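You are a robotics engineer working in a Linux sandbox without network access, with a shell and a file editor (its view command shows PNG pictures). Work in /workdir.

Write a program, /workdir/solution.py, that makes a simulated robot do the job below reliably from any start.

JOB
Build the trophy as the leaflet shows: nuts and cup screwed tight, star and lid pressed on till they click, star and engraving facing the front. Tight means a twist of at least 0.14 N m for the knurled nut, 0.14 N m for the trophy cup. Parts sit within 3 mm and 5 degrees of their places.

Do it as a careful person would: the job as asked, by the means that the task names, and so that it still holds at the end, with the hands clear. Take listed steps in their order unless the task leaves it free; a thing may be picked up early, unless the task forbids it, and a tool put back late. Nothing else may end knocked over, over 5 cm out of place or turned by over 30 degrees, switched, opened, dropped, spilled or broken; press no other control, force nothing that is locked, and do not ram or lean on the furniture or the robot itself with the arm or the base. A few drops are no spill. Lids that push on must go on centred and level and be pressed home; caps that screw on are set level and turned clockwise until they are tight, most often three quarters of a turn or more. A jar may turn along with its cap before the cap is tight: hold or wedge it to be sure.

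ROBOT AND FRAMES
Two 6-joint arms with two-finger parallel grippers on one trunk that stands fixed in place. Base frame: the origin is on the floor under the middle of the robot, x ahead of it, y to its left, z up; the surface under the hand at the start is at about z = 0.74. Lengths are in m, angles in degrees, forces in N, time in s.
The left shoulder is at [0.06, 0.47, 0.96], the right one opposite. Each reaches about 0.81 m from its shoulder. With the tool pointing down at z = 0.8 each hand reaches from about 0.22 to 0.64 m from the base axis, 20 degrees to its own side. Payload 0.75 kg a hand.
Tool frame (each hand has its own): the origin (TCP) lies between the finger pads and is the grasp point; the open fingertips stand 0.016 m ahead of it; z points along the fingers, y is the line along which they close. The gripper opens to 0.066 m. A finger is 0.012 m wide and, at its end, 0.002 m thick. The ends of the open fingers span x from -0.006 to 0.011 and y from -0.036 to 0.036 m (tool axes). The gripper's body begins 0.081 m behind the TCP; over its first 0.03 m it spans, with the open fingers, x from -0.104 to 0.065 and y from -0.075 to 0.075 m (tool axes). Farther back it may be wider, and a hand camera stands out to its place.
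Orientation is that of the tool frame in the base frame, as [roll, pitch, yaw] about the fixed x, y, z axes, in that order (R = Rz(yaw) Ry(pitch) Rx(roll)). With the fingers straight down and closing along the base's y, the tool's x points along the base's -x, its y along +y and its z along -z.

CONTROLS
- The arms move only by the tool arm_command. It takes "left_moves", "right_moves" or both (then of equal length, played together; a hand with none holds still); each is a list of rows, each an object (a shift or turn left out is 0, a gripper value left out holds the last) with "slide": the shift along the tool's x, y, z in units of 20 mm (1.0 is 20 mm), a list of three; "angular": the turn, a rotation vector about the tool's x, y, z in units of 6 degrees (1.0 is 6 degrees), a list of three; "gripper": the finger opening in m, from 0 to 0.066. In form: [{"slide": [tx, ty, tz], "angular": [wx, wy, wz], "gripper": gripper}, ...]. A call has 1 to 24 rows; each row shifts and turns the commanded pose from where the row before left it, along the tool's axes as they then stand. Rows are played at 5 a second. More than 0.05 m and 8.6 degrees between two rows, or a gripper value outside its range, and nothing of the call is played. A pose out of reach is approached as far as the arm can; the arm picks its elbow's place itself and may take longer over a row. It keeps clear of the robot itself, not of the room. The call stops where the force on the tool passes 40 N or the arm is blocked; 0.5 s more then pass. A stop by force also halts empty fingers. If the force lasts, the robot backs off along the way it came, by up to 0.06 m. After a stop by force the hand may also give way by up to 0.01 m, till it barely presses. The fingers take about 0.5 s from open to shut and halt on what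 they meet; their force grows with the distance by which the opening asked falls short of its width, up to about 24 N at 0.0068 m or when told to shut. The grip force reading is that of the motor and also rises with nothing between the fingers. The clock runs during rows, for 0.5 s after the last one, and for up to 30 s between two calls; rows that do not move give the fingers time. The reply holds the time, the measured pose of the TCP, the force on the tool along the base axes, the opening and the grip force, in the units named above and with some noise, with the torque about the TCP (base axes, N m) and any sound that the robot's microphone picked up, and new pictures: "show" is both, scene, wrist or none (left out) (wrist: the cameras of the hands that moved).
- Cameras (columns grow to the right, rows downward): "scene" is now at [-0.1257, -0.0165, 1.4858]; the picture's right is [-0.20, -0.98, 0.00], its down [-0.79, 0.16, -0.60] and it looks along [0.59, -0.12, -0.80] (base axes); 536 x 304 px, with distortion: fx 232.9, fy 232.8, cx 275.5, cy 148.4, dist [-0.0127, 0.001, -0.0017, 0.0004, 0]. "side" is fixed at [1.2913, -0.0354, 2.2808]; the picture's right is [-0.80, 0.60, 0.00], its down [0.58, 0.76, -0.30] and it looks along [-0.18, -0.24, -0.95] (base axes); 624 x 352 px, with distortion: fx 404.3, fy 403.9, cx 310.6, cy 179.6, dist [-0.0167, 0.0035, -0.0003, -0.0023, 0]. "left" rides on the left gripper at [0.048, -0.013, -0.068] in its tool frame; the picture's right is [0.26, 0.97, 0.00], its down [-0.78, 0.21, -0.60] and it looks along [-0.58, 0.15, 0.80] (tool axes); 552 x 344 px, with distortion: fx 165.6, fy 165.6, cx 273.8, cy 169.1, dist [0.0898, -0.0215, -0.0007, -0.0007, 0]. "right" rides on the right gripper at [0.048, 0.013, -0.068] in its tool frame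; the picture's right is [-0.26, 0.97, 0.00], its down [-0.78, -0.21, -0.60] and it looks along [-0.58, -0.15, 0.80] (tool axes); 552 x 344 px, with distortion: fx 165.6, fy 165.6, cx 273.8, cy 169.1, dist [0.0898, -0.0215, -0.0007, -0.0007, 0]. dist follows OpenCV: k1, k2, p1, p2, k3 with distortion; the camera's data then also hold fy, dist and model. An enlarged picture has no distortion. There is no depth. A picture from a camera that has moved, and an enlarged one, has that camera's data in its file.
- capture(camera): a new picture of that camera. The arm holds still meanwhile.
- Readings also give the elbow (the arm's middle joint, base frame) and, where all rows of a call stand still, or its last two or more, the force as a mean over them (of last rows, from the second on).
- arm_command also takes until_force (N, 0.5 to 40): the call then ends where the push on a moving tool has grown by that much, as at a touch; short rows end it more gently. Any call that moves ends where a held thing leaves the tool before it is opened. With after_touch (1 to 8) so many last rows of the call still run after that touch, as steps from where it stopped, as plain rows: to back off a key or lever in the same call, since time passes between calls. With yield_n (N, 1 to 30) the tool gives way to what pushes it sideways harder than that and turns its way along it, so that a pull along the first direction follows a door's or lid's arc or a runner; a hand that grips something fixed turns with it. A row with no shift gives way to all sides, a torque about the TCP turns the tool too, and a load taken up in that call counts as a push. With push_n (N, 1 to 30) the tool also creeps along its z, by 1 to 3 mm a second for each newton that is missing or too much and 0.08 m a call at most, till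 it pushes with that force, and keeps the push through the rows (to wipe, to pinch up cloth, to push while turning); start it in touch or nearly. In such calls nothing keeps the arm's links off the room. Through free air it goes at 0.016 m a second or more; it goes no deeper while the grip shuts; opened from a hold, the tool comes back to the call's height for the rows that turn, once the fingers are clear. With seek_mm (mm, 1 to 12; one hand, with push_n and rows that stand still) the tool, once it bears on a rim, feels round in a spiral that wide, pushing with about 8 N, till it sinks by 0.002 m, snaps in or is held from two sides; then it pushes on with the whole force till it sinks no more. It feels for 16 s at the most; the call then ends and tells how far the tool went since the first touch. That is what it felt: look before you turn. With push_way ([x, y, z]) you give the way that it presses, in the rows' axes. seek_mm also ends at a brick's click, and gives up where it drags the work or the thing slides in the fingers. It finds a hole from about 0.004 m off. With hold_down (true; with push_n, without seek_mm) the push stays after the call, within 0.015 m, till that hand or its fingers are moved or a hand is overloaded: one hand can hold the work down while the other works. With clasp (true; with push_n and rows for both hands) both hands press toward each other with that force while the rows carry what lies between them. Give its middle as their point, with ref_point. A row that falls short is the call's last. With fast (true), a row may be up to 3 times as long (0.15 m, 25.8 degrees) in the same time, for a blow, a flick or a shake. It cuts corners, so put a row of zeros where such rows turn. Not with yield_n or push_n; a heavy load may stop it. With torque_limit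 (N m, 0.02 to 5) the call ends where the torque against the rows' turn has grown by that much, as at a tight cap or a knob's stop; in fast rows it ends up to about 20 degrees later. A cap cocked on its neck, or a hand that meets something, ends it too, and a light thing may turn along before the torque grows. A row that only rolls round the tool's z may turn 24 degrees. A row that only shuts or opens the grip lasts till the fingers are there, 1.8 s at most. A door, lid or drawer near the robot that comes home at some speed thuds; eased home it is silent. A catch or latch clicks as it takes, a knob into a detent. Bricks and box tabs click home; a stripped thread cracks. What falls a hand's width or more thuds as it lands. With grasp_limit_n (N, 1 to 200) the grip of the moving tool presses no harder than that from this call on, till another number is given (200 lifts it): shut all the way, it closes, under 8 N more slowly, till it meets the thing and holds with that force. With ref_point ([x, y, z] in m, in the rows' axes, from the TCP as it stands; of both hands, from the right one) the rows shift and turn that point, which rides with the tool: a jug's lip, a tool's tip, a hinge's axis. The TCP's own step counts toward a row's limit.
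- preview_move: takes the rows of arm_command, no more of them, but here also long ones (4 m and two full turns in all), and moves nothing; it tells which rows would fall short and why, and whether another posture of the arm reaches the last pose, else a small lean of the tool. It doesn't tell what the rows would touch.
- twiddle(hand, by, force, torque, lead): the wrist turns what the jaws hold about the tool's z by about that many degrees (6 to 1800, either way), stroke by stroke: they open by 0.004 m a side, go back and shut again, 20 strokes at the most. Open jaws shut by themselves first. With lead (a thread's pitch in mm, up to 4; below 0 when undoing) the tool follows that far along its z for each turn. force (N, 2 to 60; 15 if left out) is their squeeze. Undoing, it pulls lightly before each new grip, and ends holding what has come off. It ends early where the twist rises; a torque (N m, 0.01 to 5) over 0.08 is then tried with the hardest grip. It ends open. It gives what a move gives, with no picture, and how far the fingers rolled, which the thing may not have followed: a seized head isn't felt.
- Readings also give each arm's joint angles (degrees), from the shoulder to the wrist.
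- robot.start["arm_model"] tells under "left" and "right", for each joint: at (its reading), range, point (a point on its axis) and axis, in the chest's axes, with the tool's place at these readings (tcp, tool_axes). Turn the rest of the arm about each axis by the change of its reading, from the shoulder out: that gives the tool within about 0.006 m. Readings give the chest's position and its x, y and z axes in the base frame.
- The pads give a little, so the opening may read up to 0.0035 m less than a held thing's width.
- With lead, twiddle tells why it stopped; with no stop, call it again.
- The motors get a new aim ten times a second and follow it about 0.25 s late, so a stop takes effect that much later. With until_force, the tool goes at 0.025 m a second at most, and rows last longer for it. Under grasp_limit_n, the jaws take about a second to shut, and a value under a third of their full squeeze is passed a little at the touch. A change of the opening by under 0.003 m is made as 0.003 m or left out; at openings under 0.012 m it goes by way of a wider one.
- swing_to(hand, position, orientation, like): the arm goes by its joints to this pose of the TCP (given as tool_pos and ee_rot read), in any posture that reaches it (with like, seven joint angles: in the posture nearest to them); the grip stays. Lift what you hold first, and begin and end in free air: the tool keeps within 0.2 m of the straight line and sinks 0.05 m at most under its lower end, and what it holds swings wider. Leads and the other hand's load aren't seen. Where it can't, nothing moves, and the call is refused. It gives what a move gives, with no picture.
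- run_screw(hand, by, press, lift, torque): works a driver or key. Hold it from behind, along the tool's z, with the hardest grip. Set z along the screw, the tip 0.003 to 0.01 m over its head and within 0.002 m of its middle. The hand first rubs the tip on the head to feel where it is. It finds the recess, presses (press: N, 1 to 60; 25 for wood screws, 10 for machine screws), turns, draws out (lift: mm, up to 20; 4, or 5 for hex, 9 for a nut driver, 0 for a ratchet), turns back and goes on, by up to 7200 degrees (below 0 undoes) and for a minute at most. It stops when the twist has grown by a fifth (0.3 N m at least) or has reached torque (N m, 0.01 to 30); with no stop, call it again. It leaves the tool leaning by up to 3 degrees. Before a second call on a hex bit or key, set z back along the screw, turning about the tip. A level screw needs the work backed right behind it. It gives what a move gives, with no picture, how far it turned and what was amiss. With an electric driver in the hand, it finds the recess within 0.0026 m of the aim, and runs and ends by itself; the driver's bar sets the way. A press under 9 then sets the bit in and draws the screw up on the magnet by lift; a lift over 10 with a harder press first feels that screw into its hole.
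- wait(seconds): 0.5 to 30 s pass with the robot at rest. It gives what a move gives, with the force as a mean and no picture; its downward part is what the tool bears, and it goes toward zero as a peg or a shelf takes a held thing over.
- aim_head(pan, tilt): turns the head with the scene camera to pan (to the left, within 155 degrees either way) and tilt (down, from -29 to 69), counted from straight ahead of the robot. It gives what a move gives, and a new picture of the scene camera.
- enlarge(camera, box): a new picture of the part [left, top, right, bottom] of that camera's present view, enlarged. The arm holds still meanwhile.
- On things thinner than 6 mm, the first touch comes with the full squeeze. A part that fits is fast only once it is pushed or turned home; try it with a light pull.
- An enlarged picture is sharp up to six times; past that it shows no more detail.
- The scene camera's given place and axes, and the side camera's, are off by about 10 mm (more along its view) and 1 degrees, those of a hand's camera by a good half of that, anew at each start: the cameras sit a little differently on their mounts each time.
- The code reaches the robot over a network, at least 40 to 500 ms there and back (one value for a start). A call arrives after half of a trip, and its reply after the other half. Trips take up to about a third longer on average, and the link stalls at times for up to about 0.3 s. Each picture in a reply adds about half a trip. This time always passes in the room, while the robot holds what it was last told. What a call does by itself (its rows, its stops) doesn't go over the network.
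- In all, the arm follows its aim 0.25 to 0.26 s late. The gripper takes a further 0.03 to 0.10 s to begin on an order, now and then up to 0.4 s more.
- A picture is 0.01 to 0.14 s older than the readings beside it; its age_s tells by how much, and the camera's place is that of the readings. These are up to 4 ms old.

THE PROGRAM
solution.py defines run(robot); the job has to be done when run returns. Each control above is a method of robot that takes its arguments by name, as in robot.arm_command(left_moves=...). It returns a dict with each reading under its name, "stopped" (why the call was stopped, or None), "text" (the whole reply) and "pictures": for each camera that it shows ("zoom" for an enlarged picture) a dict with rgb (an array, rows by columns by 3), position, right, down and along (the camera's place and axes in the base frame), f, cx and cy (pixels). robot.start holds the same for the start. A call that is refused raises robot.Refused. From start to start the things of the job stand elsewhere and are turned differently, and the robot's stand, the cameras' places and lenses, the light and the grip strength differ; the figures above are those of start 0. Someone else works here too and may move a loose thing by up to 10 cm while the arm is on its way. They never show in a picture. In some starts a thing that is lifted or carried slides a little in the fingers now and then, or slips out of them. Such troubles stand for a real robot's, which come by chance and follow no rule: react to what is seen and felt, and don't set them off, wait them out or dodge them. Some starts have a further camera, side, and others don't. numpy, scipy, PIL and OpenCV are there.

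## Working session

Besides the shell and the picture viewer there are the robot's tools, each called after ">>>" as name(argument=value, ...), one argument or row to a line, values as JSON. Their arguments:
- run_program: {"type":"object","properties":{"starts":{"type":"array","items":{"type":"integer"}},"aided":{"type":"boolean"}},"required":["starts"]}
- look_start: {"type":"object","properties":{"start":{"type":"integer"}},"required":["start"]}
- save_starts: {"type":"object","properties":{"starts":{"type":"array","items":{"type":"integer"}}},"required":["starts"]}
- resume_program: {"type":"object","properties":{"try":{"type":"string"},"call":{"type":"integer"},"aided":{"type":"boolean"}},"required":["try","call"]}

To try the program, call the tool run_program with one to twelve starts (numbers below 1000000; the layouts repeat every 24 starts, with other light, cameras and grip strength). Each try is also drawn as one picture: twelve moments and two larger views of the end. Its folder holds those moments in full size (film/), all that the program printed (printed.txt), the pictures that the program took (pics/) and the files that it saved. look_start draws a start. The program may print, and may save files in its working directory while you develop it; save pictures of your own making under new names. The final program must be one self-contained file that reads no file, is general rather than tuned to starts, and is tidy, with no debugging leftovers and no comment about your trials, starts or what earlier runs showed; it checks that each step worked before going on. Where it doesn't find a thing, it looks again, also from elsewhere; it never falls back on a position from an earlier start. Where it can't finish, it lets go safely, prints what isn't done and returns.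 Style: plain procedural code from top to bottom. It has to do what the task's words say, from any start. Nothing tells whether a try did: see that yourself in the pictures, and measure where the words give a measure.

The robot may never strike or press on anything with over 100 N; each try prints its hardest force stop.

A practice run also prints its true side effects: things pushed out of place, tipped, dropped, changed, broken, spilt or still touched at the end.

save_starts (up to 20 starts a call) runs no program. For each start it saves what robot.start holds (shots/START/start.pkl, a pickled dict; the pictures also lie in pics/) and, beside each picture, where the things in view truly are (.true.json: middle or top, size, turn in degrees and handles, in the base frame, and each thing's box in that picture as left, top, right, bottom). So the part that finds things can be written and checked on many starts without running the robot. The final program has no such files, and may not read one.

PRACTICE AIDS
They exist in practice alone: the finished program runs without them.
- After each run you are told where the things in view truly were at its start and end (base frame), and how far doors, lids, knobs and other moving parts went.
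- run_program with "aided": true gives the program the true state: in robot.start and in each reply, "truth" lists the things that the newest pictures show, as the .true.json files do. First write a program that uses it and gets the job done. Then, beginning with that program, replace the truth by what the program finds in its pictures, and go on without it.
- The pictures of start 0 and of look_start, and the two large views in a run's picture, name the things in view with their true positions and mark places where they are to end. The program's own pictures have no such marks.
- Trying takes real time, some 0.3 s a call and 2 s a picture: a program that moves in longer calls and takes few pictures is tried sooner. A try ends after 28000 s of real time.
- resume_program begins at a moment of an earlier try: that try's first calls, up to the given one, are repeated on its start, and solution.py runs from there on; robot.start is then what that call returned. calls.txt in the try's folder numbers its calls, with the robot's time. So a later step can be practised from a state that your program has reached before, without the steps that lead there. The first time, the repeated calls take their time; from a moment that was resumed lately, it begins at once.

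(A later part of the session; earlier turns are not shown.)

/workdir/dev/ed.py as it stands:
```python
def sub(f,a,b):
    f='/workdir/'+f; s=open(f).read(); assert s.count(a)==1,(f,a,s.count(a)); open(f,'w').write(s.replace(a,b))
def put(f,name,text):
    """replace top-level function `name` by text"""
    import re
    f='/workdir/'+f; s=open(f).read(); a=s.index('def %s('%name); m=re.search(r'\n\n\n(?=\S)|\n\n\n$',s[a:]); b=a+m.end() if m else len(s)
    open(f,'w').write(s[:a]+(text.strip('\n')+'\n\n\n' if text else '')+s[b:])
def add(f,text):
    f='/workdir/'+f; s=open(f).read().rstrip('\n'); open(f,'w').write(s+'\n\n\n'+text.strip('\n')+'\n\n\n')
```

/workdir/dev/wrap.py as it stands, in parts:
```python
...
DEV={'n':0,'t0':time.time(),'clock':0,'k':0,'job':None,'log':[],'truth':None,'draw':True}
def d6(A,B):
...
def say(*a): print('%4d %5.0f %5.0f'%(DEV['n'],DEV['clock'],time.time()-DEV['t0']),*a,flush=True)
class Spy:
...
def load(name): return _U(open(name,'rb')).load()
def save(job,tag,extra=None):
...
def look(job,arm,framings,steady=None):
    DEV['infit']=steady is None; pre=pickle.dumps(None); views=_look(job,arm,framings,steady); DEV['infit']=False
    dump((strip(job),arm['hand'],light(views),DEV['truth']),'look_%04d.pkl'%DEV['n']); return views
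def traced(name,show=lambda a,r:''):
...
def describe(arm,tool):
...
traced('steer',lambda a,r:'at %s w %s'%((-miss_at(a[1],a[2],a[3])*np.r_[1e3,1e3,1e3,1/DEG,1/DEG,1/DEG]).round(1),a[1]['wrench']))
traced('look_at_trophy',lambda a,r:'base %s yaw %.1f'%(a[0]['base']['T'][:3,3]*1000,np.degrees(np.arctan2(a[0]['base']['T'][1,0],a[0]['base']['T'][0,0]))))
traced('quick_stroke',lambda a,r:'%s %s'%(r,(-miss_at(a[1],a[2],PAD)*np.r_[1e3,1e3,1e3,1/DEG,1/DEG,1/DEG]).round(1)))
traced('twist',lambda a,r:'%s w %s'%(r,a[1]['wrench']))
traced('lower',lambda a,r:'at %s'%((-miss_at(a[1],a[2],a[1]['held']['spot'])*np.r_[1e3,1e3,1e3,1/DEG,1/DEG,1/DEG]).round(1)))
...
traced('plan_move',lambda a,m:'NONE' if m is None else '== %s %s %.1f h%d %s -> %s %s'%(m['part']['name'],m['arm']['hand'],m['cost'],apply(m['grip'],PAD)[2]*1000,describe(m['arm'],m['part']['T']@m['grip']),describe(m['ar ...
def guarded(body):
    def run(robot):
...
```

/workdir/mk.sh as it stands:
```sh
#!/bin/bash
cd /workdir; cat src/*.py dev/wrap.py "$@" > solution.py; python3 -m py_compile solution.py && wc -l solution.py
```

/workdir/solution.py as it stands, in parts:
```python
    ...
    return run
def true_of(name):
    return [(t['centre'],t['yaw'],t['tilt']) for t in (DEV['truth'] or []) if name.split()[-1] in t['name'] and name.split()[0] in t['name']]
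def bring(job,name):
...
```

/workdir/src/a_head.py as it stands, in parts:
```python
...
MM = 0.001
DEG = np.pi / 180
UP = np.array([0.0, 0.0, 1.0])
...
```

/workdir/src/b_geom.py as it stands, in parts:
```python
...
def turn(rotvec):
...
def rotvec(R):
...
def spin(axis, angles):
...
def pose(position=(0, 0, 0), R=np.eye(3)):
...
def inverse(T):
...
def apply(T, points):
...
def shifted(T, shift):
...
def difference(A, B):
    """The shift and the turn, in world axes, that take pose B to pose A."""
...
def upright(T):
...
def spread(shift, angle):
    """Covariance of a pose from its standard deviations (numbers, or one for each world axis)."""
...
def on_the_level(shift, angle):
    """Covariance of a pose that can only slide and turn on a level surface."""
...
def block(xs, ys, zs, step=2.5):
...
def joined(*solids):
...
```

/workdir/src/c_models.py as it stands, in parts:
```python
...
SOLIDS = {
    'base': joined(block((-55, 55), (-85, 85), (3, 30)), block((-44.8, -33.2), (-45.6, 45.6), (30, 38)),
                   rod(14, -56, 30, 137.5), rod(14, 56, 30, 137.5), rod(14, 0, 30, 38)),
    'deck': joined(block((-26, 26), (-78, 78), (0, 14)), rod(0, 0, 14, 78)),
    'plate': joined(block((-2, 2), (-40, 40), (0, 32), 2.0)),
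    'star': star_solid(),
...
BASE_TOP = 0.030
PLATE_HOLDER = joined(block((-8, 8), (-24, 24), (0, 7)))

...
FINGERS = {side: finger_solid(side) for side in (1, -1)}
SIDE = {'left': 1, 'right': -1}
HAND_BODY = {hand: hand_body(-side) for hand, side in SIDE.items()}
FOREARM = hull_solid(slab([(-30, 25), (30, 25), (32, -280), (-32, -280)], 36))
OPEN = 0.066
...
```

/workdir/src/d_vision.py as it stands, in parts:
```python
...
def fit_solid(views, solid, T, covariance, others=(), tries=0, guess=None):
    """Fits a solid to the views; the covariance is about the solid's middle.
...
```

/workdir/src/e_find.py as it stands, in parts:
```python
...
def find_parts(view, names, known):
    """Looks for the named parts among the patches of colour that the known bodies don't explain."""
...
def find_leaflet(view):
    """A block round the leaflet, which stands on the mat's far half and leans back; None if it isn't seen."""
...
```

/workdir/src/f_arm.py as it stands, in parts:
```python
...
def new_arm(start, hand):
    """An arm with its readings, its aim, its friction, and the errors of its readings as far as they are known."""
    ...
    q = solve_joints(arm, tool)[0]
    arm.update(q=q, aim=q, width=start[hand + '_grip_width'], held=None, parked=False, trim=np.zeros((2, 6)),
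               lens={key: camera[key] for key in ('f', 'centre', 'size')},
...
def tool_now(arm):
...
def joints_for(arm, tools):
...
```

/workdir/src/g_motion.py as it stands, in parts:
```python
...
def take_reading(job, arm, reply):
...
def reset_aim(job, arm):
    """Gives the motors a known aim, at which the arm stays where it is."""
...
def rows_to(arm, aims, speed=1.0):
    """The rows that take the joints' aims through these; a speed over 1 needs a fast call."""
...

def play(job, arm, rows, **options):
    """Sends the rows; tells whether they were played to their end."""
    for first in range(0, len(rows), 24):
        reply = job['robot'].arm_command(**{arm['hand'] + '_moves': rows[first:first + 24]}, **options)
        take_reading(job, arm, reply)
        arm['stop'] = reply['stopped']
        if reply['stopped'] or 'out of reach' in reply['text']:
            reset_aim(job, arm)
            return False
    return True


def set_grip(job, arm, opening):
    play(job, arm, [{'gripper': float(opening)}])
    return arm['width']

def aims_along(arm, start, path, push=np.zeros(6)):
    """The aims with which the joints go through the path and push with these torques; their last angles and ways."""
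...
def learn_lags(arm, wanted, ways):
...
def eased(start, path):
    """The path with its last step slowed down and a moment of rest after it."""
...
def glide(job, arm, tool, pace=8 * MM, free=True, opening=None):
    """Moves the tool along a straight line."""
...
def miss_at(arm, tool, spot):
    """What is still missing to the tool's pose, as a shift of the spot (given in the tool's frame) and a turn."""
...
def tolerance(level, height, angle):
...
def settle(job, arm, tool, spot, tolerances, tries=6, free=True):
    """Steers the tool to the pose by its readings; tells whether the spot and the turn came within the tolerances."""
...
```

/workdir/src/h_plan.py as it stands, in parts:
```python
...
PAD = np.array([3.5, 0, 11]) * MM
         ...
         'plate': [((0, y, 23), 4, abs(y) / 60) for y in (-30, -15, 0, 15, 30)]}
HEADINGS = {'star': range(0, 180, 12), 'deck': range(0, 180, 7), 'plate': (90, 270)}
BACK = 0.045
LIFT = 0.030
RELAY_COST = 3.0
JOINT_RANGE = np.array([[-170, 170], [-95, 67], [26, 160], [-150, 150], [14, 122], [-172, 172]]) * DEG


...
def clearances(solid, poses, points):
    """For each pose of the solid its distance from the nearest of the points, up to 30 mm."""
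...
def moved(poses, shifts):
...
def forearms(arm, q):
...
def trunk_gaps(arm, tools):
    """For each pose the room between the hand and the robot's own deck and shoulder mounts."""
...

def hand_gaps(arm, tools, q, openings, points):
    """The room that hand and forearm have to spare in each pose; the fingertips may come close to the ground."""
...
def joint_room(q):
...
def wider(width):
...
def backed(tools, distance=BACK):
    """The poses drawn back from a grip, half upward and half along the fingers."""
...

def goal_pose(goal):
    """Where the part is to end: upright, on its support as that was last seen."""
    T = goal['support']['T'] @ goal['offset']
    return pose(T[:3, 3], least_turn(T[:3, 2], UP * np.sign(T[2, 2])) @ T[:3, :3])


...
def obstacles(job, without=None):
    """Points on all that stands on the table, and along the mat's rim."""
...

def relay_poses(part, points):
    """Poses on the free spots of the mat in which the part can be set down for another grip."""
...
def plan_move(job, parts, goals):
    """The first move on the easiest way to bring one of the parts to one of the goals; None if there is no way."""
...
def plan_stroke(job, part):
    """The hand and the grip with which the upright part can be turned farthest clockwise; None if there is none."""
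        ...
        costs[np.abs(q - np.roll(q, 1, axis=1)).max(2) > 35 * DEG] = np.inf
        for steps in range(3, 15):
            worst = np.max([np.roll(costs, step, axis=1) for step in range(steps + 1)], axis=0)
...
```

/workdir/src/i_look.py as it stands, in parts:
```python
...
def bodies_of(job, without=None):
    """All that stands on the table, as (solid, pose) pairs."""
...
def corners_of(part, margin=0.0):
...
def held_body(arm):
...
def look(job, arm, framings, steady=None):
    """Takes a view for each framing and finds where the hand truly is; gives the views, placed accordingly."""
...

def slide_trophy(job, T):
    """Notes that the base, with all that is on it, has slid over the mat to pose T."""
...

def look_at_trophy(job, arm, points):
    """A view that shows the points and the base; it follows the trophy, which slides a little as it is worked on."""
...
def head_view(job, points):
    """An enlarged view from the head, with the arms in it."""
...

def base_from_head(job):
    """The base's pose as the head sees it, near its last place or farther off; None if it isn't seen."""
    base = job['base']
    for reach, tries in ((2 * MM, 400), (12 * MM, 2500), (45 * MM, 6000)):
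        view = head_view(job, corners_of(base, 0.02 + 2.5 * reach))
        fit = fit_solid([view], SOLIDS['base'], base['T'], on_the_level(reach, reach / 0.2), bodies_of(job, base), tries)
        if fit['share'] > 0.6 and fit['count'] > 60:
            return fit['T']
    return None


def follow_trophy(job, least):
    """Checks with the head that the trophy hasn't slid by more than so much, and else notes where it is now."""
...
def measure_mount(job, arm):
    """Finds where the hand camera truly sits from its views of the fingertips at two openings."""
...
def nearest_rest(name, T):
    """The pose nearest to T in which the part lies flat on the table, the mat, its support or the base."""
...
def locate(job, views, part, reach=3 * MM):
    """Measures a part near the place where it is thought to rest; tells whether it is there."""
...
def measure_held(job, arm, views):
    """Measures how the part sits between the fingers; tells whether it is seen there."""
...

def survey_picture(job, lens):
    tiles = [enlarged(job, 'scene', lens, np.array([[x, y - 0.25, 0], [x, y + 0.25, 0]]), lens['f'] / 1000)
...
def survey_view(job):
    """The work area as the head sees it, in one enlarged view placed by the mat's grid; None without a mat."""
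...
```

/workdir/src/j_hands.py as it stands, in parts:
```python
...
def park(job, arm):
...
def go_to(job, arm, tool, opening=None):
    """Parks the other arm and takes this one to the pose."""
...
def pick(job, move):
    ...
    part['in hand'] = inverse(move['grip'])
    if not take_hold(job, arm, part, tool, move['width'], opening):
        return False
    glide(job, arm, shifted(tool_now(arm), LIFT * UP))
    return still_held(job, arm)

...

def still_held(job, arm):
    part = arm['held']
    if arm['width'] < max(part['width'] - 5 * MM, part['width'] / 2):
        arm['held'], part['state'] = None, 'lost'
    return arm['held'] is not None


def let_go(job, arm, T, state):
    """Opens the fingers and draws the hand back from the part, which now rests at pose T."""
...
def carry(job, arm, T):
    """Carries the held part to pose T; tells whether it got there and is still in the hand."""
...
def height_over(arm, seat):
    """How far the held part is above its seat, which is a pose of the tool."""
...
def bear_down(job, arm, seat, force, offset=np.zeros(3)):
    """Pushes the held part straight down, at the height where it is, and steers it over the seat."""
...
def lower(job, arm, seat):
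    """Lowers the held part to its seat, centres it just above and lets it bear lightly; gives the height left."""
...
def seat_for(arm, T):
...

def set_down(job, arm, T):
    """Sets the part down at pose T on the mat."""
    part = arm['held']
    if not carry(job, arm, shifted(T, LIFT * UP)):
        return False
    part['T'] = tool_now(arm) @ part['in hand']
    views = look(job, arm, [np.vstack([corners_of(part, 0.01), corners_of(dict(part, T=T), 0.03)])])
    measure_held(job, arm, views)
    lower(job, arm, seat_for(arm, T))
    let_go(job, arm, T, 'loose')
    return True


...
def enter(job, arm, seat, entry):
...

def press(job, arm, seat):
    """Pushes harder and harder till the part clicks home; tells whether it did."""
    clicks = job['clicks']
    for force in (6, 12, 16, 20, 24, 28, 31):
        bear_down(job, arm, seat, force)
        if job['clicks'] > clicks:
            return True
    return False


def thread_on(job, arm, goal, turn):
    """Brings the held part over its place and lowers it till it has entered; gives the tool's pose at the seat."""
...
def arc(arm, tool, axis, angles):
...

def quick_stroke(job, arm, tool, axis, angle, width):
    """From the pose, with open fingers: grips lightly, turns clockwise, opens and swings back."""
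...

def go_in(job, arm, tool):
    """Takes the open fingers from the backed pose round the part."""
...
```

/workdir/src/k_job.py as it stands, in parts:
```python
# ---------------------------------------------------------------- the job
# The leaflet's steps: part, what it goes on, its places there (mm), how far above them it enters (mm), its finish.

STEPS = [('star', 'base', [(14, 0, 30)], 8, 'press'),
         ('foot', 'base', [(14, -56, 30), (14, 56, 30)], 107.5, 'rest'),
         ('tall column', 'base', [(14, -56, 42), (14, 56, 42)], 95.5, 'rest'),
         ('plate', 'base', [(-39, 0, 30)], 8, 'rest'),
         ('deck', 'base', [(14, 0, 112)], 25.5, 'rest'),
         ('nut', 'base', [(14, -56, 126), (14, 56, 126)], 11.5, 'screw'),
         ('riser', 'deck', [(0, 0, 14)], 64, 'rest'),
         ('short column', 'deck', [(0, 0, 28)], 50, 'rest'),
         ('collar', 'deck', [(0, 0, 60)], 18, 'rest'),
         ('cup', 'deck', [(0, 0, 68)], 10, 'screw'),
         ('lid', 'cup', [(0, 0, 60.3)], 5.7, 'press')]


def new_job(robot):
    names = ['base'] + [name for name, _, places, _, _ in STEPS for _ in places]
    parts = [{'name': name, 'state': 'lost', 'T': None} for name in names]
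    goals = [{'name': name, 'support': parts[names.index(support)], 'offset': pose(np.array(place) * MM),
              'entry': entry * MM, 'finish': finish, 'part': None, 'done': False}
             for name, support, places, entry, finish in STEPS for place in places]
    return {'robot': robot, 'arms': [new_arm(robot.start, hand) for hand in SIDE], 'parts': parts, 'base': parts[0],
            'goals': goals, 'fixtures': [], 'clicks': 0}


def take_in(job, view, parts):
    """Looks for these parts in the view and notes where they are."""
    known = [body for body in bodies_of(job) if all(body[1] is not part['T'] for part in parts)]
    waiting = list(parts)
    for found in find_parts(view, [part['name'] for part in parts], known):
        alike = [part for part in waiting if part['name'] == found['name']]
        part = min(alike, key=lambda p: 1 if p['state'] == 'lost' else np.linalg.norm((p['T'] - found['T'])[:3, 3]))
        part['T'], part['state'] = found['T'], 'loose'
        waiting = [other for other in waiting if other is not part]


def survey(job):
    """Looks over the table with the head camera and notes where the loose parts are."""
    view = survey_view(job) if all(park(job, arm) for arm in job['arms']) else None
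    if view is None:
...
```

```bash
cd /workdir; cp -r src src_bak_2; cat > /tmp/edit1.py <<'E'
from ed import *
# ---- models
sub('src/c_models.py', "PLATE_HOLDER = joined(block((-8, 8), (-24, 24), (0, 7)))",
"""SUPPORTS = {'plate': joined(block((-11, 11), (-24, 24), (0, 7.5))),
            'deck': joined(block((-31, 31), (-43, -34), (-8, -0.5)), block((-31, 31), (34, 43), (-8, -0.5)))}
PITCH = 0.001""")

# ---- motion
put('src/g_motion.py', 'play', '''
def play(job, arm, rows, **options):
    """Sends the rows; tells whether they were played to their end."""
    for first in range(0, len(rows), 24):
        try:
            reply = job['robot'].arm_command(**{arm['hand'] + '_moves': rows[first:first + 24]}, **options)
            take_reading(job, arm, reply)
            arm['stop'] = reply['stopped'] or ('out of reach' if 'out of reach' in reply['text'] else '')
        except job['robot'].Refused as refusal:
            arm['stop'] = 'refused: %s' % refusal
        if arm['stop']:
            reset_aim(job, arm)
            return False
    return True
''')
sub('src/f_arm.py', "held=None, parked=False, trim", "held=None, parked=False, stop='', trim")

# ---- planning
put('src/h_plan.py', 'hand_gaps', '''
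def hand_gaps(arm, tools, q, openings, points, slack=0.0):
    """The room that hand and forearm have to spare in each pose; the fingertips may come close to the ground."""
    body = HAND_BODY[arm['hand']]
    fingers = {side: moved(tools, side * tools[:, :3, 1] * openings[:, None] / 2) for side in FINGERS}
    gaps = np.minimum(heights(body, tools) - 4 * MM, 3 * trunk_gaps(arm, tools)) + slack
    gaps[np.minimum(*[heights(FINGERS[side], fingers[side]) for side in FINGERS]) < 0.2 * MM - slack] = -MM
    for solid, poses, margin in [(FINGERS[side], fingers[side], 1.5 * MM) for side in FINGERS] + [
            (body, tools, 4 * MM), (FOREARM, forearms(arm, q), 8 * MM)]:
        if len(points):
            gaps[gaps > 0] = np.minimum(gaps[gaps > 0], clearances(solid, poses[gaps > 0], points) - margin + slack)
    return gaps
''')
put('src/h_plan.py', 'goal_pose', '''
def goal_pose(goal):
    """Where the part is to end: upright, on its support as that was last seen."""
    return upright(goal['support']['T'] @ goal['offset'])
''')
sub('src/h_plan.py', "def relay_poses(part, points):", '''def has_room(job, arm, tool, opening, without=None):
    """Whether the hand can take the pose, if only just."""
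    q, points = joints_for(arm, tool), obstacles(job, without)
    return joint_room(q) > -4 * DEG and hand_gaps(arm, tool[None], q[None], np.array([opening]), points, 2 * MM)[0] > 0


def relay_poses(part, points):''')
sub('src/h_plan.py', "HEADINGS = {'star': range(0, 180, 12),", "HEADINGS = {'star': range(18, 180, 36),")
sub('src/h_plan.py', "        for steps in range(3, 15):", "        for steps in STROKES:")
sub('src/h_plan.py', "RELAY_COST = 3.0\n", "RELAY_COST = 3.0\nSTROKES = (3, 6, 7, 10, 11, 14)\n")

# ---- handling
put('src/j_hands.py', 'pick', '''
def approach(job, arm, part, grip, opening):
    """Comes to the part and measures it from close by; tells whether the hand stands ready to go in."""
    for _ in range(3):
        if not go_to(job, arm, backed(part['T'] @ grip), opening):
            return False
        if not locate(job, look(job, arm, [corners_of(part, 0.045)]), part):
            part['state'] = 'lost'
            take_in(job, wide_view(job, arm, corners_of(part, 0.1)), [part])
            if part['state'] == 'lost':
                job['blanks'].append((SOLIDS[part['name']], part['T']))
            return False
        if not has_room(job, arm, part['T'] @ grip, opening, part):
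            return False
        if np.linalg.norm(difference(backed(part['T'] @ grip), tool_now(arm)) * np.r_[1, 1, 1, 0.1, 0.1, 0.1]) < 0.008:
            break
    return True


def go_in(job, arm, tool):
    """Takes the open fingers from the backed pose round the part."""
    glide(job, arm, backed(tool, 12 * MM))
    settle(job, arm, backed(tool, 12 * MM), PAD, tolerance(1.2, 1.5, 1.5), 3)
    glide(job, arm, tool, 4 * MM, False)
    settle(job, arm, tool, PAD, tolerance(1.3, 1.3, 2), 3, False)
''')
s = open('/workdir/src/j_hands.py').read()
s = s[:s.rindex('def go_in(')]
open('/workdir/src/j_hands.py', 'w').write(s)
put('src/j_hands.py', 'take_hold', '''
def take_hold(job, move):
    """Goes in from the backed pose and shuts the fingers on the part; backs out again if they miss it."""
    arm, part, tool = move['arm'], move['part'], move['part']['T'] @ move['grip']
    go_in(job, arm, tool)
    off = inverse(tool_now(arm) @ pose(PAD)) @ tool @ pose(PAD)
    part['width'] = set_grip(job, arm, 0)
    if not -6 * MM < part['width'] - move['width'] < 2 * MM or part['width'] < MM:
        set_grip(job, arm, move['opening'])
        glide(job, arm, backed(tool))
        return False
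    squared = pose(PAD + off[:3, 3] * [1, 0, 1], turn(rotvec(off[:3, :3]) * [0, 1, 0])) @ pose(-PAD)
    part['in hand'], part['state'], arm['held'] = squared @ inverse(move['grip']), 'held', part
    return True


def pick(job, move):
    """Takes the part and lifts it; tells whether it is in the hand, where it then counts as turned the way it goes."""
    arm, part = move['arm'], move['part']
    if not approach(job, arm, part, move['grip'], move['opening']):
        return False
    if not take_hold(job, move):
        part['state'] = 'lost'
        return False
    part['in hand'] = part['in hand'] @ inverse(move['turn'])
    part['T'], move['grip'] = part['T'] @ inverse(move['turn']), move['turn'] @ move['grip']
    move['origin'] = part['T']
    glide(job, arm, shifted(tool_now(arm), LIFT * UP))
    return still_held(job, arm)
''')
put('src/j_hands.py', 'still_held', '''
def still_held(job, arm):
    part = arm['held']
    if part and arm['width'] < min(part['width'] / 2, 5 * MM):
        arm['held'], part['state'], part['T'] = None, 'lost', tool_now(arm) @ part['in hand']
    return arm['held'] is not None
''')
put('src/j_hands.py', 'set_down', '''
def set_down(job, arm, T):
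    """Sets the held part down at pose T; tells whether it did."""
    part = arm['held']
    if not carry(job, arm, shifted(T, LIFT * UP)):
        return False
    part['T'] = tool_now(arm) @ part['in hand']
    measure_held(job, arm, look(job, arm, [np.vstack([corners_of(part, 0.01), corners_of(dict(part, T=T), 0.03)])]))
    lower(job, arm, seat_for(arm, T))
    let_go(job, arm, T, 'loose')
    return True
''')
put('src/j_hands.py', 'aim_at', '''
def aim_at(job, arm, goal):
    """Looks at the held part over its place; gives the pose of the tool in which the part would sit there."""
    part, support = arm['held'], goal['support']
    part['T'] = tool_now(arm) @ part['in hand']
    close = np.vstack([corners_of(part, 6 * MM), goal_pose(goal)[:3, 3] + (goal['entry'] - 0.015) * UP])
    views = look(job, arm, [np.vstack([close, corners_of(job['base'], 0.03)]), close])
    if not measure_held(job, arm, views[1:]):
        return None
    if support is not job['base']:
        solid, others = SOLIDS[support['name']], bodies_of(job, support) + held_body(arm)
        reach, tries = (0.7 * MM, 0) if views[0]['sure'] and support['name'] == 'deck' else (2 * MM, 600)
        fit = fit_solid(views, solid, support['T'], spread([reach, reach, 0.5 * reach], 0.3 * DEG), others, tries)
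        if fit['share'] < 0.5:
            return None
        support['T'] = fit['T']
    return seat_for(arm, goal_pose(goal))
''')
put('src/j_hands.py', 'press', '''
def press(job, arm, seat):
    """Pushes harder and harder till the part clicks home; tells whether it did."""
    clicks = job['clicks']
    for force in (8, 16, 21, 26, 30, 34):
        height = bear_down(job, arm, seat, force)
        aside = np.linalg.norm(miss_at(arm, seat, arm['held']['spot'])[:2])
        if job['clicks'] > clicks or arm['stop'] or abs(arm['wrench'][2]) > 33 or aside > 4 * MM or height < -5 * MM:
            break
    return job['clicks'] > clicks
''')
put('src/j_hands.py', 'thread_on', '''
def thread_on(job, arm, goal):
    """Brings the held part over its place and lowers it till it has entered; gives the tool's pose at the seat."""
    over = (goal['entry'] + 12 * MM) * UP
    if not carry(job, arm, shifted(goal_pose(goal), over)):
        return None
    for attempt in range(8):
        seat = aim_at(job, arm, goal)
        if not still_held(job, arm):
            return None
        if seat is None:
            follow_trophy(job, 1.2 * MM)
            seat = seat_for(arm, goal_pose(goal))
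        elif not has_room(job, arm, seat, arm['width']):
            return None
        elif np.linalg.norm(miss_at(arm, seat, arm['held']['spot']) * np.r_[1, 1, 0, 0.08, 0.08, 0.08]) < 6 * MM:
            if enter(job, arm, seat, goal['entry']):
                return seat
        if not still_held(job, arm):
            return None
        glide(job, arm, shifted(seat, over + attempt % 3 * 2 * MM * UP), 5 * MM)
    return None
''')
put('src/j_hands.py', 'quick_stroke', '''
def swing_back(job, arm, rows, path, width):
    """After these rows, opens the fingers and goes briskly along the path; tells whether all was played."""
    aims, wanted, ways = aims_along(arm, path[0], eased(path[0], path[1:])[:-1])
    played = play(job, arm, rows + [{'gripper': min(width + 10 * MM, OPEN)}] + rows_to(arm, aims, 3), fast=True)
    if played:
        learn_lags(arm, wanted, ways)
    return played


def brisk_arc(arm, tool, axis, angle):
    speeds = np.r_[0.6, np.ones(int(angle / (21 * DEG))), 0.6]
    return arc(arm, tool, axis, angle * np.r_[0, np.cumsum(speeds)] / speeds.sum())


def quick_stroke(job, stroke, T):
    """From open fingers round the part at pose T: grips lightly, turns it clockwise, opens and swings back."""
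    arm = stroke['arm']
    path = brisk_arc(arm, T @ stroke['grip'], T[:3, 3], stroke['angle'])
    rows = [{'gripper': stroke['width'] - 3.5 * MM}] + rows_to(arm, aims_along(arm, arm['q'], path[1:])[0], 3)
    return swing_back(job, arm, rows, path[::-1], stroke['width'])


def firm_stroke(job, stroke, T, opening, force=3, limit=0.2):
    """Like quick_stroke, but slowly, centred and pushing down; tells whether the twist rose to the limit."""
    arm, tool = stroke['arm'], T @ stroke['grip']
    settle(job, arm, tool, PAD, tolerance(1.1, 1.5, 2), 2)
    set_grip(job, arm, opening)
    twist(job, arm, T[:3, 3], stroke['angle'], force, torque_limit=limit)
    tight, turned = 'torque' in arm['stop'], difference(tool, tool_now(arm))[5] % (2 * np.pi)
    path = [arm['q']] + brisk_arc(arm, tool, T[:3, 3], turned if turned < np.pi else 0)[-2::-1]
    swing_back(job, arm, rows_to(arm, aims_along(arm, arm['q'], [arm['q']])[0]), path, stroke['width'])
    return tight
''')

# ---- looking
sub('src/i_look.py', "def slide_trophy(job, T):", '''def wide_view(job, arm, points):
    return look(job, arm, [points])[0]


def slide_trophy(job, T):''')
put('src/i_look.py', 'look_at_trophy', '')
put('src/i_look.py', 'base_from_head', '''
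def base_from_head(job):
    """The base's pose as the head sees it, near its last place or farther off; None if it isn't seen."""
    base = job['base']
    for reach, tries, share in ((2 * MM, 400, 0.6), (12 * MM, 2500, 0.66), (45 * MM, 8000, 0.7)):
        view = head_view(job, corners_of(base, 0.02 + 2.5 * reach))
        fit = fit_solid([view], SOLIDS['base'], base['T'], on_the_level(reach, reach / 0.2), bodies_of(job, base), tries)
        if fit['count'] < 90 or fit['share'] > share:
            return fit['T'] if fit['count'] >= 90 else None
    return None
''')
sub('src/i_look.py', "def survey_picture(job, lens):", '''def height_on_place(job, arm, goal, part):
    """Measures the part on its place, with the hand's camera or else the head's; gives its height over the seat."""
    solid, others, frame = SOLIDS[part['name']], bodies_of(job, part), corners_of(part, 0.02)
    for from_hand in (True, False):
        views = look(job, arm, [frame]) if from_hand else [head_view(job, frame)]
        fit = fit_solid(views, solid, part['T'], spread([1.5 * MM, 1.5 * MM, 2.5 * MM], 0.7 * DEG), others, 500)
        if fit['share'] > 0.55 and fit['count'] > 40:
            part['T'] = upright(fit['T'])
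            return (part['T'] - goal_pose(goal))[2, 3]
    return None


def take_in(job, view, parts):
    """Looks for these parts in the view and notes where they are, unless that is where they were known to be."""
    known = [body for body in bodies_of(job) if all(body[1] is not part['T'] for part in parts)] + job['blanks']
    for found in find_parts(view, [part['name'] for part in parts], known):
        middle = SOLIDS[found['name']]['middle']
        gaps = [np.inf if part['name'] != found['name'] else 0.05 if part['state'] == 'lost'
                else np.linalg.norm(apply(part['T'], middle) - apply(found['T'], middle)) for part in parts]
        part = parts[int(np.argmin(gaps))]
        part['T'], part['state'] = found['T'] if min(gaps) > 7 * MM else part['T'], 'loose'
        parts = [other for other in parts if other is not part]


def survey_picture(job, lens):''')

open('/workdir/src/k_job.py', 'w').write('''# ---------------------------------------------------------------- the job
# The leaflet's steps: part, what it goes on, its places there (mm), how far above them it enters (mm), its finish.

STEPS = [('star', 'base', [(14, 0, 30)], 8, 'press'),
         ('foot', 'base', [(14, -56, 30), (14, 56, 30)], 107.5, 'rest'),
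         ('tall column', 'base', [(14, -56, 42), (14, 56, 42)], 95.5, 'rest'),
         ('plate', 'base', [(-40.5, 0, 30)], 8, 'rest'),
         ('deck', 'base', [(14, 0, 112)], 25.5, 'rest'),
         ('nut', 'base', [(14, -56, 126), (14, 56, 126)], 11.5, 'screw'),
         ('riser', 'deck', [(0, 0, 14)], 64, 'rest'),
         ('short column', 'deck', [(0, 0, 28)], 50, 'rest'),
         ('collar', 'deck', [(0, 0, 60)], 18, 'rest'),
         ('cup', 'deck', [(0, 0, 68)], 10, 'screw'),
         ('lid', 'cup', [(0, 0, 60.3)], 5.7, 'press')]


def new_job(robot):
    names = ['base'] + [name for name, _, places, _, _ in STEPS for _ in places]
    parts = [{'name': name, 'state': 'lost', 'T': None} for name in names]
    goals = [{'name': name, 'support': parts[names.index(support)], 'offset': pose(np.array(place) * MM),
              'entry': entry * MM, 'finish': finish, 'move': None, 'done': False}
             for name, support, places, entry, finish in STEPS for place in places]
    return {'robot': robot, 'arms': [new_arm(robot.start, hand) for hand in SIDE], 'parts': parts, 'base': parts[0],
            'goals': goals, 'fixtures': [], 'blanks': [], 'clicks': 0}


def parts_that_are(job, state, name=None):
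    return [part for part in job['parts'] if part['state'] == state and name in (None, part['name'])]


def survey(job):
    """Looks over the table with the head camera and notes where the loose parts are."""
    for arm in job['arms']:
        park(job, arm)
    view = survey_view(job)
    if view is None:
        return
    if job['base']['state'] == 'lost':
        leaflet = find_leaflet(view)
        job['fixtures'] = [(leaflet, np.eye(4))] if leaflet else []
    if job['base']['state'] == 'placed':
        follow_trophy(job, 1.2 * MM)
    take_in(job, view, parts_that_are(job, 'loose') + parts_that_are(job, 'lost'))


def leaning(position, heading, lean):
    return pose(position, spin(2, heading * DEG) @ spin(1, -lean * DEG) @ np.diag([-1, 1, -1]))


def search(job, name):
    """Looks for a lost part with the head and then with the hands' cameras, over the mat and round the trophy."""
    survey(job)
    job['blanks'] = []
    for arm, (x, y, heading) in product(job['arms'], ((-0.30, 0.10, -10), (-0.16, 0.16, -60), (-0.22, 0.30, 10))):
        side = SIDE[arm['hand']]
        if not parts_that_are(job, 'loose', name) and go_to(job, arm, leaning([x, side * y, 0.2], side * heading, 10), OPEN):
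            ahead = apply(tool_now(arm), list(product((-0.3, 0.05), (-0.15, 0.15), [0.2])))
            take_in(job, wide_view(job, arm, ahead), parts_that_are(job, 'lost', name))


def calibrate(job, arm):
    """Measures the hand camera's mount and the errors of the arm's readings; gives the views of the base."""
    base, side, views = job['base'], SIDE[arm['hand']], []
    for x, y, z, heading, lean in ((-0.14, 0.15, 0.21, -35, 15), (-0.09, 0.17, 0.17, -70, 30), (-0.17, 0.10, 0.16, -10, 25)):
        if go_to(job, arm, leaning(base['T'][:3, 3] + [x, side * y, z], side * heading, lean)):
            if 'measured' not in arm and measure_mount(job, arm):
                arm['measured'] = True
            set_grip(job, arm, OPEN)
            if not views:
                look(job, arm, [corners_of(base, 0.15)],
                     [(SOLIDS[part['name']], part['T']) for part in parts_that_are(job, 'loose')])
            views += [view for view in look(job, arm, [corners_of(base, 0.06)], []) if view['sure']]
    return views if 'measured' in arm else []


def prepare(job):
    """Finds the parts, calibrates both arms and measures the base; tells whether all that worked."""
    base = job['base']
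    survey(job)
    if base['state'] == 'lost':
        return False
    base['T'] = upright(shifted(base['T'], -base['T'][2, 3] * UP))
    from_head, views = base_from_head(job), [calibrate(job, arm) for arm in job['arms']]
    if not all(views):
        return False
    fit = fit_solid(views[0] + views[1], SOLIDS['base'], base['T'], on_the_level(2 * MM, DEG), bodies_of(job, base), 500)
    if fit['share'] < 0.5:
        return False
    base['T'], base['state'] = upright(fit['T']), 'placed'
    if from_head is not None:
        for key in ('T', 'correction'):
            job['head'][key] = base['T'] @ inverse(upright(from_head)) @ job['head'][key]
    job['fixtures'] += [(SUPPORTS[part['name']], nearest_rest(part['name'], part['T']))
                        for part in parts_that_are(job, 'loose') if part['name'] in SUPPORTS]
    return True


def screw(job, goal):
    """Turns the part down its thread, stroke by stroke, till the twist reaches its limit twice; tells whether it did."""
    part = goal['move']['part']
    stroke = plan_stroke(job, part)
    if stroke is None or not go_to(job, stroke['arm'], backed(part['T'] @ stroke['grip']), wider(stroke['width'])):
        return False
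    arm, light = stroke['arm'], part['name'] == 'nut'
    heights, stops = [height_on_place(job, arm, goal, part)], 0
    if heights[-1] is not None:
        go_in(job, arm, part['T'] @ stroke['grip'])
    while heights[-1] is not None and stops < 2 and len(heights) < 25:
        stalled = len(heights) > 2 and heights[-3] - heights[-1] < 0.15 * MM
        count = int(np.clip(heights[-1] / PITCH * 2 * np.pi / stroke['angle'] - 1, 1, 5))
        for _ in range(count):
            if light and heights[-1] > 0.4 * MM and not (stalled or stops):
                quick_stroke(job, stroke, part['T'])
            elif stops < 2:
                stops = (stops + 1) * firm_stroke(job, stroke, part['T'], 0 if light else stroke['width'] - 5.5 * MM)
        follow_trophy(job, 1.2 * MM)
        heights.append(height_on_place(job, arm, goal, part))
    set_grip(job, arm, wider(stroke['width']))
    glide(job, arm, backed(tool_now(arm)))
    return stops == 2 and heights[-1] is not None and heights[-1] < 1.5 * MM


def send_home(job, goal, seat):
    """Takes the held part, which has entered, the rest of its way, lets it go and looks at it."""
    arm, part = goal['move']['arm'], goal['move']['part']
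    if goal['finish'] == 'screw':
        for force in (3, 4):
            bear_down(job, arm, seat, force)
        twist(job, arm, goal_pose(goal)[:3, 3], 50 * DEG, 3)
    felt = {'press': press, 'rest': lambda *args: lower(*args) < 2 * MM, 'screw': lambda *args: False}[goal['finish']](job, arm, seat)
    let_go(job, arm, shifted(goal_pose(goal), max(height_over(arm, seat), 0) * UP), 'placed')
    judge(job, goal, felt)


def judge(job, goal, felt):
    """Decides from what was felt and what is seen whether the part is home, has to be worked on, or is gone."""
    part = goal['move']['part']
    height = height_on_place(job, goal['move']['arm'], goal, part)
    if height is None and not felt:
        part['state'], goal['move'] = 'lost', None
    elif goal['finish'] == 'rest':
        goal['done'] = height is None or height < 3 * MM
    else:
        goal['done'] = felt
    if goal['done']:
        part['T'] = shifted(part['T'], (goal_pose(goal) - part['T'])[2, 3] * UP)


def finish(job, goal):
    """Works on a part that is on its place but not yet home."""
    move = goal['move']
    arm, part = move['arm'], move['part']
    if goal['finish'] == 'screw':
        goal['done'] = screw(job, goal)
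        if goal['done']:
            part['T'] = shifted(part['T'], (goal_pose(goal) - part['T'])[2, 3] * UP)
    elif go_to(job, arm, backed(part['T'] @ move['grip']), move['opening']):
        if height_on_place(job, arm, goal, part) is not None and take_hold(job, move):
            send_home(job, goal, seat_for(arm, shifted(part['T'], (goal_pose(goal) - part['T'])[2, 3] * UP)))
        else:
            judge(job, goal, False)


def carry_out(job, move):
    """Picks a part and takes it to its place or to a spot for a better grip; tells whether that went as planned."""
    arm, part, goal = move['arm'], move['part'], move['goal']
    if not pick(job, move):
        return False
    if goal is None and set_down(job, arm, move['rest']):
        return True
    if goal is not None:
        follow_trophy(job, 1.2 * MM)
        seat = thread_on(job, arm, goal)
        if seat is not None:
            goal['move'] = move
            send_home(job, goal, seat)
            return goal['move'] is not None
        if not arm['held'] and np.linalg.norm((part['T'] - goal_pose(goal))[:2, 3]) < 0.02:
            goal['move'], part['T'], part['state'] = move, goal_pose(goal), 'placed'
            set_grip(job, arm, move['opening'])
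            judge(job, goal, False)
    if arm['held']:
        put_back(job, move)
    return False


def put_back(job, move):
    """Returns the held part to where it was taken from, or else lets it go just over the mat."""
    arm, part = move['arm'], move['part']
    if not set_down(job, arm, move['origin']) and arm['held']:
        set_down(job, arm, move['origin'])


def build(job, name):
    """Brings the parts of this name home; tells whether they all are."""
    goals = [goal for goal in job['goals'] if goal['name'] == name]
    for _ in range(8 + 5 * len(goals)):
        waiting = [goal for goal in goals if not goal['done']]
        begun, parts = [goal for goal in waiting if goal['move']], parts_that_are(job, 'loose', name)
        if not waiting or any(arm['held'] for arm in job['arms']):
            break
        if begun:
            finish(job, begun[0])
        elif not parts:
            search(job, name)
        else:
            move = plan_move(job, parts, waiting)
            if move is None or not carry_out(job, move):
                survey(job)
    return all(goal['done'] for goal in goals)


def run(robot):
    job = new_job(robot)
    for arm in job['arms']:
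        reset_aim(job, arm)
    if any(prepare(job) for _ in range(3)):
        for name, *_ in STEPS:
            if not build(job, name):
                break
    for arm in job['arms']:
        park(job, arm)
    missing = [goal['name'] for goal in job['goals'] if not goal['done']]
    print('Not done: ' + ', '.join(missing) if missing else 'The trophy is built.')
''')
E
cd dev; PYTHONPATH=/workdir/dev python3 /tmp/edit1.py && cd .. && cat src/*.py > /tmp/all.py && python3 -m pyflakes /tmp/all.py; python3 -m py_compile /tmp/all.py; tail -c 300 src/j_hands.py
```

```text
rned = 'torque' in arm['stop'], difference(tool, tool_now(arm))[5] % (2 * np.pi)
    path = [arm['q']] + brisk_arc(arm, tool, T[:3, 3], turned if turned < np.pi else 0)[-2::-1]
    swing_back(job, arm, rows_to(arm, aims_along(arm, arm['q'], [arm['q']])[0]), path, stroke['width'])
    return tight
python3.13: No module named pyflakes
```

```bash
cd /workdir; cat > /tmp/edit2.py <<'E'
from ed import *
s=open('/workdir/dev/wrap.py').read().split('\n')
s=[l for l in s if not l.startswith(("traced('look_at_trophy'","traced('quick_stroke'"))]
k=[i for i,l in enumerate(s) if l.startswith('def guarded')][0]
s[k:k]=["def yaw_of(T): return np.degrees(np.arctan2(T[1,0],T[0,0]))",
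"def true_of(name):\n    return [(t['centre'],t['yaw'],t['tilt']) for t in (DEV['truth'] or []) if name.split()[-1] in t['name'] and name.split()[0] in t['name']]",
"traced('base_from_head',lambda a,r:'NONE' if r is None else 'base %s yaw %.1f (known %s %.1f) TRUE %s'%((r[:2,3]*1000).round(1),yaw_of(r),(a[0]['base']['T'][:2,3]*1000).round(1),yaw_of(a[0]['base']['T']),true_of('base')))",
"traced('quick_stroke',lambda a,r:'%s %s'%(r,d6(tool_now(a[1]['arm']),a[2]@a[1]['grip'])))",
"traced('firm_stroke',lambda a,r:'%s %s'%(r,d6(tool_now(a[1]['arm']),a[2]@a[1]['grip'])))",
"traced('height_on_place',lambda a,r:'%s %s at %s TRUE %s'%(a[3]['name'],r if r is None else round(r*1000,2),d6(a[3]['T'],goal_pose(a[2])),true_of(a[3]['name'])))",
"traced('plan_stroke',lambda a,s:'NONE' if s is None else '== stroke %s %s %.0f cost %.1f'%(s['arm']['hand'],describe(s['arm'],a[1]['T']@s['grip']),s['angle']/DEG,s['cost']))",
"for _n in ('approach','take_hold','pick','press','set_down','screw','carry_out','build','prepare','has_room'): traced(_n,lambda a,r:'-> %s'%r)",
"for _n in ('search','put_back','finish'): traced(_n)",
"traced('judge',lambda a,r:'%s felt %s done %s'%(a[1]['name'],a[2],a[1]['done']))",
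"traced('thread_on',lambda a,r:'-> %s'%(r is not None))"]
open('/workdir/dev/wrap.py','w').write('\n'.join(s))
sub('dev/wrap.py',"traced('twist',lambda a,r:'%s w %s'%(r,a[1]['wrench']))","""_twist=twist
def twist(job,arm,axis,angle,force,**o):
    t0=tool_now(arm); r=_twist(job,arm,axis,angle,force,**o); P=pose(apply(inverse(t0),np.r_[axis[:2],t0[2,3]]))
    say('  twist',r,'%.0f'%(angle/DEG),'moved',d6(tool_now(arm)@P,t0@P),'width %.1f'%(arm['width']*1000),'w',arm['wrench']); return r""")
sub('dev/wrap.py',"DEV['infit']=steady is None; pre=pickle.dumps(None);","DEV['infit']=steady is None;")
E
cd dev; PYTHONPATH=/workdir/dev python3 /tmp/edit2.py; cd ..
cat > dev/x9.py <<'E'
def cup_test(robot):
    job,hand,_,_=load('/workdir/runs/026_start9/look_0412.pkl'); job['robot']=Spy(robot); DEV['n']=412
    job['blanks']=[]
    for a in job['arms']: a['stop']=''
    for g in job['goals']: g['move']=None
    stands=[a['stand'] for a in job['arms']]
    for a in job['arms']: park(job,a)
    survey_view(job)
    for a,s in zip(job['arms'],stands): a['stand']=s
    base=job['base']; seen=base_from_head(job)
    for key in ('T','correction'): job['head'][key]=base['T']@inverse(upright(seen))@job['head'][key]
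    goal=[g for g in job['goals'] if g['name']=='cup'][0]; part=[p for p in job['parts'] if p['name']=='cup'][0]
    goal['move']={'part':part}; part['T']=shifted(goal_pose(goal),6.3*MM*UP)
    s=plan_stroke(job,part); arm=s['arm']
    go_to(job,arm,backed(part['T']@s['grip']),wider(s['width'])); height_on_place(job,arm,goal,part); go_in(job,arm,part['T']@s['grip'])
    def check():
        follow_trophy(job,1.2*MM); return height_on_place(job,arm,goal,part)
    h=check()
    for angle,force,n in ((60,3,4),(70,3,3),(60,6,3),(60,0,3)):
        say('== VARIANT',angle,force)
        for k in range(n): firm_stroke(job,dict(s,angle=angle*DEG),part['T'],s['width']-5.5*MM,force); check()
    set_grip(job,arm,wider(s['width'])); glide(job,arm,backed(tool_now(arm)))
    save(job,'mid')
    goal['done']=screw(job,goal); part['T']=shifted(part['T'],(goal_pose(goal)-part['T'])[2,3]*UP); save(job,'cup')
    build(job,'lid'); save(job,'lid')
    # ladder on a nut
    goal=[g for g in job['goals'] if g['name']=='nut'][0]
    part=min([p for p in job['parts'] if p['name']=='nut'],key=lambda p:np.linalg.norm((p['T']-goal_pose(goal))[:3,3]))
    s=plan_stroke(job,part)
    if s:
        arm=s['arm']; go_to(job,arm,backed(part['T']@s['grip']),wider(s['width'])); height_on_place(job,arm,goal,part); go_in(job,arm,part['T']@s['grip'])
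        for opening,limit in ((s['width']+10*MM,.05),(s['width']+10*MM,.1),(0,.15),(0,.2),(0,.25),(0,.3),(0,.4)):
            say('== LADDER',opening,limit); firm_stroke(job,dict(s,angle=30*DEG),part['T'],opening,1,limit); check()
        set_grip(job,arm,wider(s['width'])); glide(job,arm,backed(tool_now(arm)))
    goal=[g for g in job['goals'] if g['name']=='cup'][0]; part=goal['move']['part']
    s=plan_stroke(job,part); arm=s['arm']
    go_to(job,arm,backed(part['T']@s['grip']),wider(s['width'])); height_on_place(job,arm,goal,part); go_in(job,arm,part['T']@s['grip'])
    for opening,limit in ((s['width']-5.5*MM,.3),(s['width']-5.5*MM,.5),(0,.4),(0,.7),(0,1.2)):
        say('== STRIP',opening,limit); firm_stroke(job,dict(s,angle=30*DEG),part['T'],opening,3,limit); check()
    set_grip(job,arm,wider(s['width'])); glide(job,arm,backed(tool_now(arm)))
@guarded
def run(robot):
    if robot.start['clock']>1: return cup_test(robot)
    job=new_job(Spy(robot))
    for arm in job['arms']: reset_aim(job,arm)
    prepare(job); save(job,'prepared')
E
./mk.sh dev/x9.py; ls runs/026_start9/look_041*; python3 - <<'E'
import re,builtins,ast
src=open('/workdir/solution.py').read(); tree=ast.parse(src)
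defined=set(dir(builtins))
for n in ast.walk(tree):
    if isinstance(n,(ast.FunctionDef,ast.ClassDef)): defined.add(n.name)
    if isinstance(n,ast.Name) and isinstance(n.ctx,ast.Store): defined.add(n.id)
    if isinstance(n,ast.arg): defined.add(n.arg)
    if isinstance(n,ast.alias): defined.add((n.asname or n.name))
    if isinstance(n,ast.ExceptHandler) and n.name: defined.add(n.name)
print({n.id for n in ast.walk(tree) if isinstance(n,ast.Name)}-defined)
E
```

```text
2190 solution.py
runs/026_start9/look_0412.pkl
runs/026_start9/look_0417.pkl
set()
```

>>> resume_program(
  try="026_start9",
  call=412,
  aided=true,
)

```text
start 9: the program ran to its end; ended at 1279 s after 255 calls; force stops 0; side effects: none; picture: runs/027_start9/film.png
truly, at the start (base frame, m): wide column foot middle [0.448, -0.038, 0.758], turned -70.0 degrees; tall column middle [0.447, 0.266, 0.787], turned -65.0 degrees; wide column foot middle [0.554, -0.15, 0.758], turned -167.0 degrees; tall column middle [0.653, 0.164, 0.787], turned 117.0 degrees; upper deck middle [0.69, 0.325, 0.799], turned -90.0 degrees; small riser middle [0.529, -0.302, 0.759], turned -159.0 degrees; short column middle [0.486, -0.357, 0.768], turned -89.0 degrees; flat collar middle [0.634, -0.39, 0.756], turned -2.0 degrees; engraved plate middle [0.595, 0.335, 0.768], turned -90.0 degrees; knurled nut middle [0.5, 0.285, 0.758], turned -90.0 degrees; knurled nut middle [0.5, -0.215, 0.758], turned -90.0 degrees; star ornament middle [0.415, 0.067, 0.755], turned -93.0 degrees; trophy cup middle [0.695, -0.165, 0.785], turned -90.0 degrees; trophy lid middle [0.685, -0.252, 0.771], turned 147.0 degrees; trophy base middle [0.56, 0.035, 0.821], turned -90.0 degrees
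truly, at the end (base frame, m): wide column foot middle [0.572, 0.091, 0.788], turned -97.0 degrees; tall column middle [0.572, 0.091, 0.829], turned -138.0 degrees; wide column foot middle [0.574, -0.022, 0.788], turned -104.0 degrees; tall column middle [0.574, -0.022, 0.829], turned 145.0 degrees; upper deck middle [0.573, 0.034, 0.903], turned -89.0 degrees; small riser middle [0.572, 0.033, 0.885], turned -69.0 degrees; short column middle [0.573, 0.033, 0.908], turned -116.0 degrees; engraved plate middle [0.519, 0.033, 0.798], turned -89.0 degrees; knurled nut middle [0.5, 0.285, 0.758], turned -90.0 degrees; knurled nut middle [0.575, -0.022, 0.884], turned 49.0 degrees; star ornament middle [0.574, 0.034, 0.813], turned 87.0 degrees; trophy cup middle [0.573, 0.034, 0.965], turned 77.0 degrees; trophy lid middle [0.573, 0.034, 1.011], turned -143.0 degrees; trophy base middle [0.56, 0.034, 0.821], turned -89.0 degrees; red job board middle [0.705, 0.035, 0.75], turned -90.0 degrees
 0.6 -0.7 -0.2] w [ 4.4   2.4   5.4  -0.23  0.11  0.39]
 659  1269  3014   settle calls 1 t1 True left [ 0.4 -0.8  1.4  0.6 -0.7 -0.2]
 660  1270  3016   steer calls 1 t1 at [-0.8 -0.8 -0.2  0.1 -0.1 -0.2] w [-3.1  -4.8   2.8  -0.02  0.16  0.23]
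 661  1271  3018   steer calls 1 t3 at [-0.3 -0.7  2.4  0.2 -0.1 -0.2] w [-8.3  -6.6   2.1  -0.12  0.04  0.17]
 662  1272  3021   steer calls 1 t3 at [ 0.9 -1.   1.2  0.1 -0.3 -0.3] w [ 2.7  -1.3   3.3  -0.09  0.22  0.31]
 662  1272  3021   enter calls 9 t20 True at [ 0.3 -0.4  1.4  0.1 -0.3 -0.3]
 662  1272  3021   thread_on calls 53 t198 -> True
 663  1273  3025 TEXT heard: snap
 663  1273  3025 SOUND heard snap
 663  1273  3025   steer calls 1 t4 at [ 0.2 -0.5 -1.8  0.2  0.2 -0.6] w [ 9.1   5.2  14.   -0.04 -0.03  0.08]
 663  1273  3025   bear_down calls 1 t4 F8 at [ 0.2 -0.5 -0.4  0.2  0.2 -0.6] w [ 9.1   5.2  14.   -0.04 -0.03  0.08]
 663  1273  3025   press calls 1 t4 -> True
 665  1276  3033   set_grip calls 1 t4 28.5 -> 28.4
 666  1278  3035   glide calls 1 t3 left [-0.6 -0.1 -0.5 -0.1 -0.  -0.1]
 667  1278  3037    reg sh1.00 n4 su0 corr [-0.  -0.  -0.1 -0.   0.  -0. ] sd [0.55 0.53 0.49] tries 100 t0.0
 667  1278  3037    reg sh1.00 n4 su0 corr [-0. -0. -0. -0.  0. -0.] sd [2.43 2.4  2.32] tries 353 t0.0
 667  1278  3037    fit height_on_place lid sh0.91 n182 su0 moved [ 0.5 -0.3  0.2  0.2 -0.1 -0. ] at [-131.5    0.2  240.1] tilt 0.2 t0.0
 667  1278  3037   height_on_place calls 1 t1 lid 0.17 at [ 0.6 -0.2  0.2 -0.   0.  -0. ] TRUE [([0.573, 0.034, 1.011], -143.0, 0)]
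 667  1278  3037   judge calls 1 t1 lid felt True done True
 667  1278  3037   carry_out calls 69 t278 -> True
 667  1278  3037   build calls 69 t278 -> True
Traceback (most recent call last):
  File "solution.py", line 2141, in run
    try: body(robot)
         ~~~~^^^^^^^
  File "solution.py", line 2187, in run
    if robot.start['clock']>1: return cup_test(robot)
                                      ~~~~~~~~^^^^^^^
  File "solution.py", line 2172, in cup_test
    part=min([p for p in job['parts'] if p['name']=='nut'],key=lambda p:np.linalg.norm((p['T']-goal_pose(goal))[:3,3]))
  File "solution.py", line 2172, in <lambda>
    part=min([p for p in job['parts'] if p['name']=='nut'],key=lambda p:np.linalg.norm((p['T']-goal_pose(goal))[:3,3]))
                                                                                        ~~~~~~^~~~~~~~~~~~~~~~
TypeError: unsupported operand type(s) for -: 'NoneType' and 'float'
 667  1278  3037 end
```

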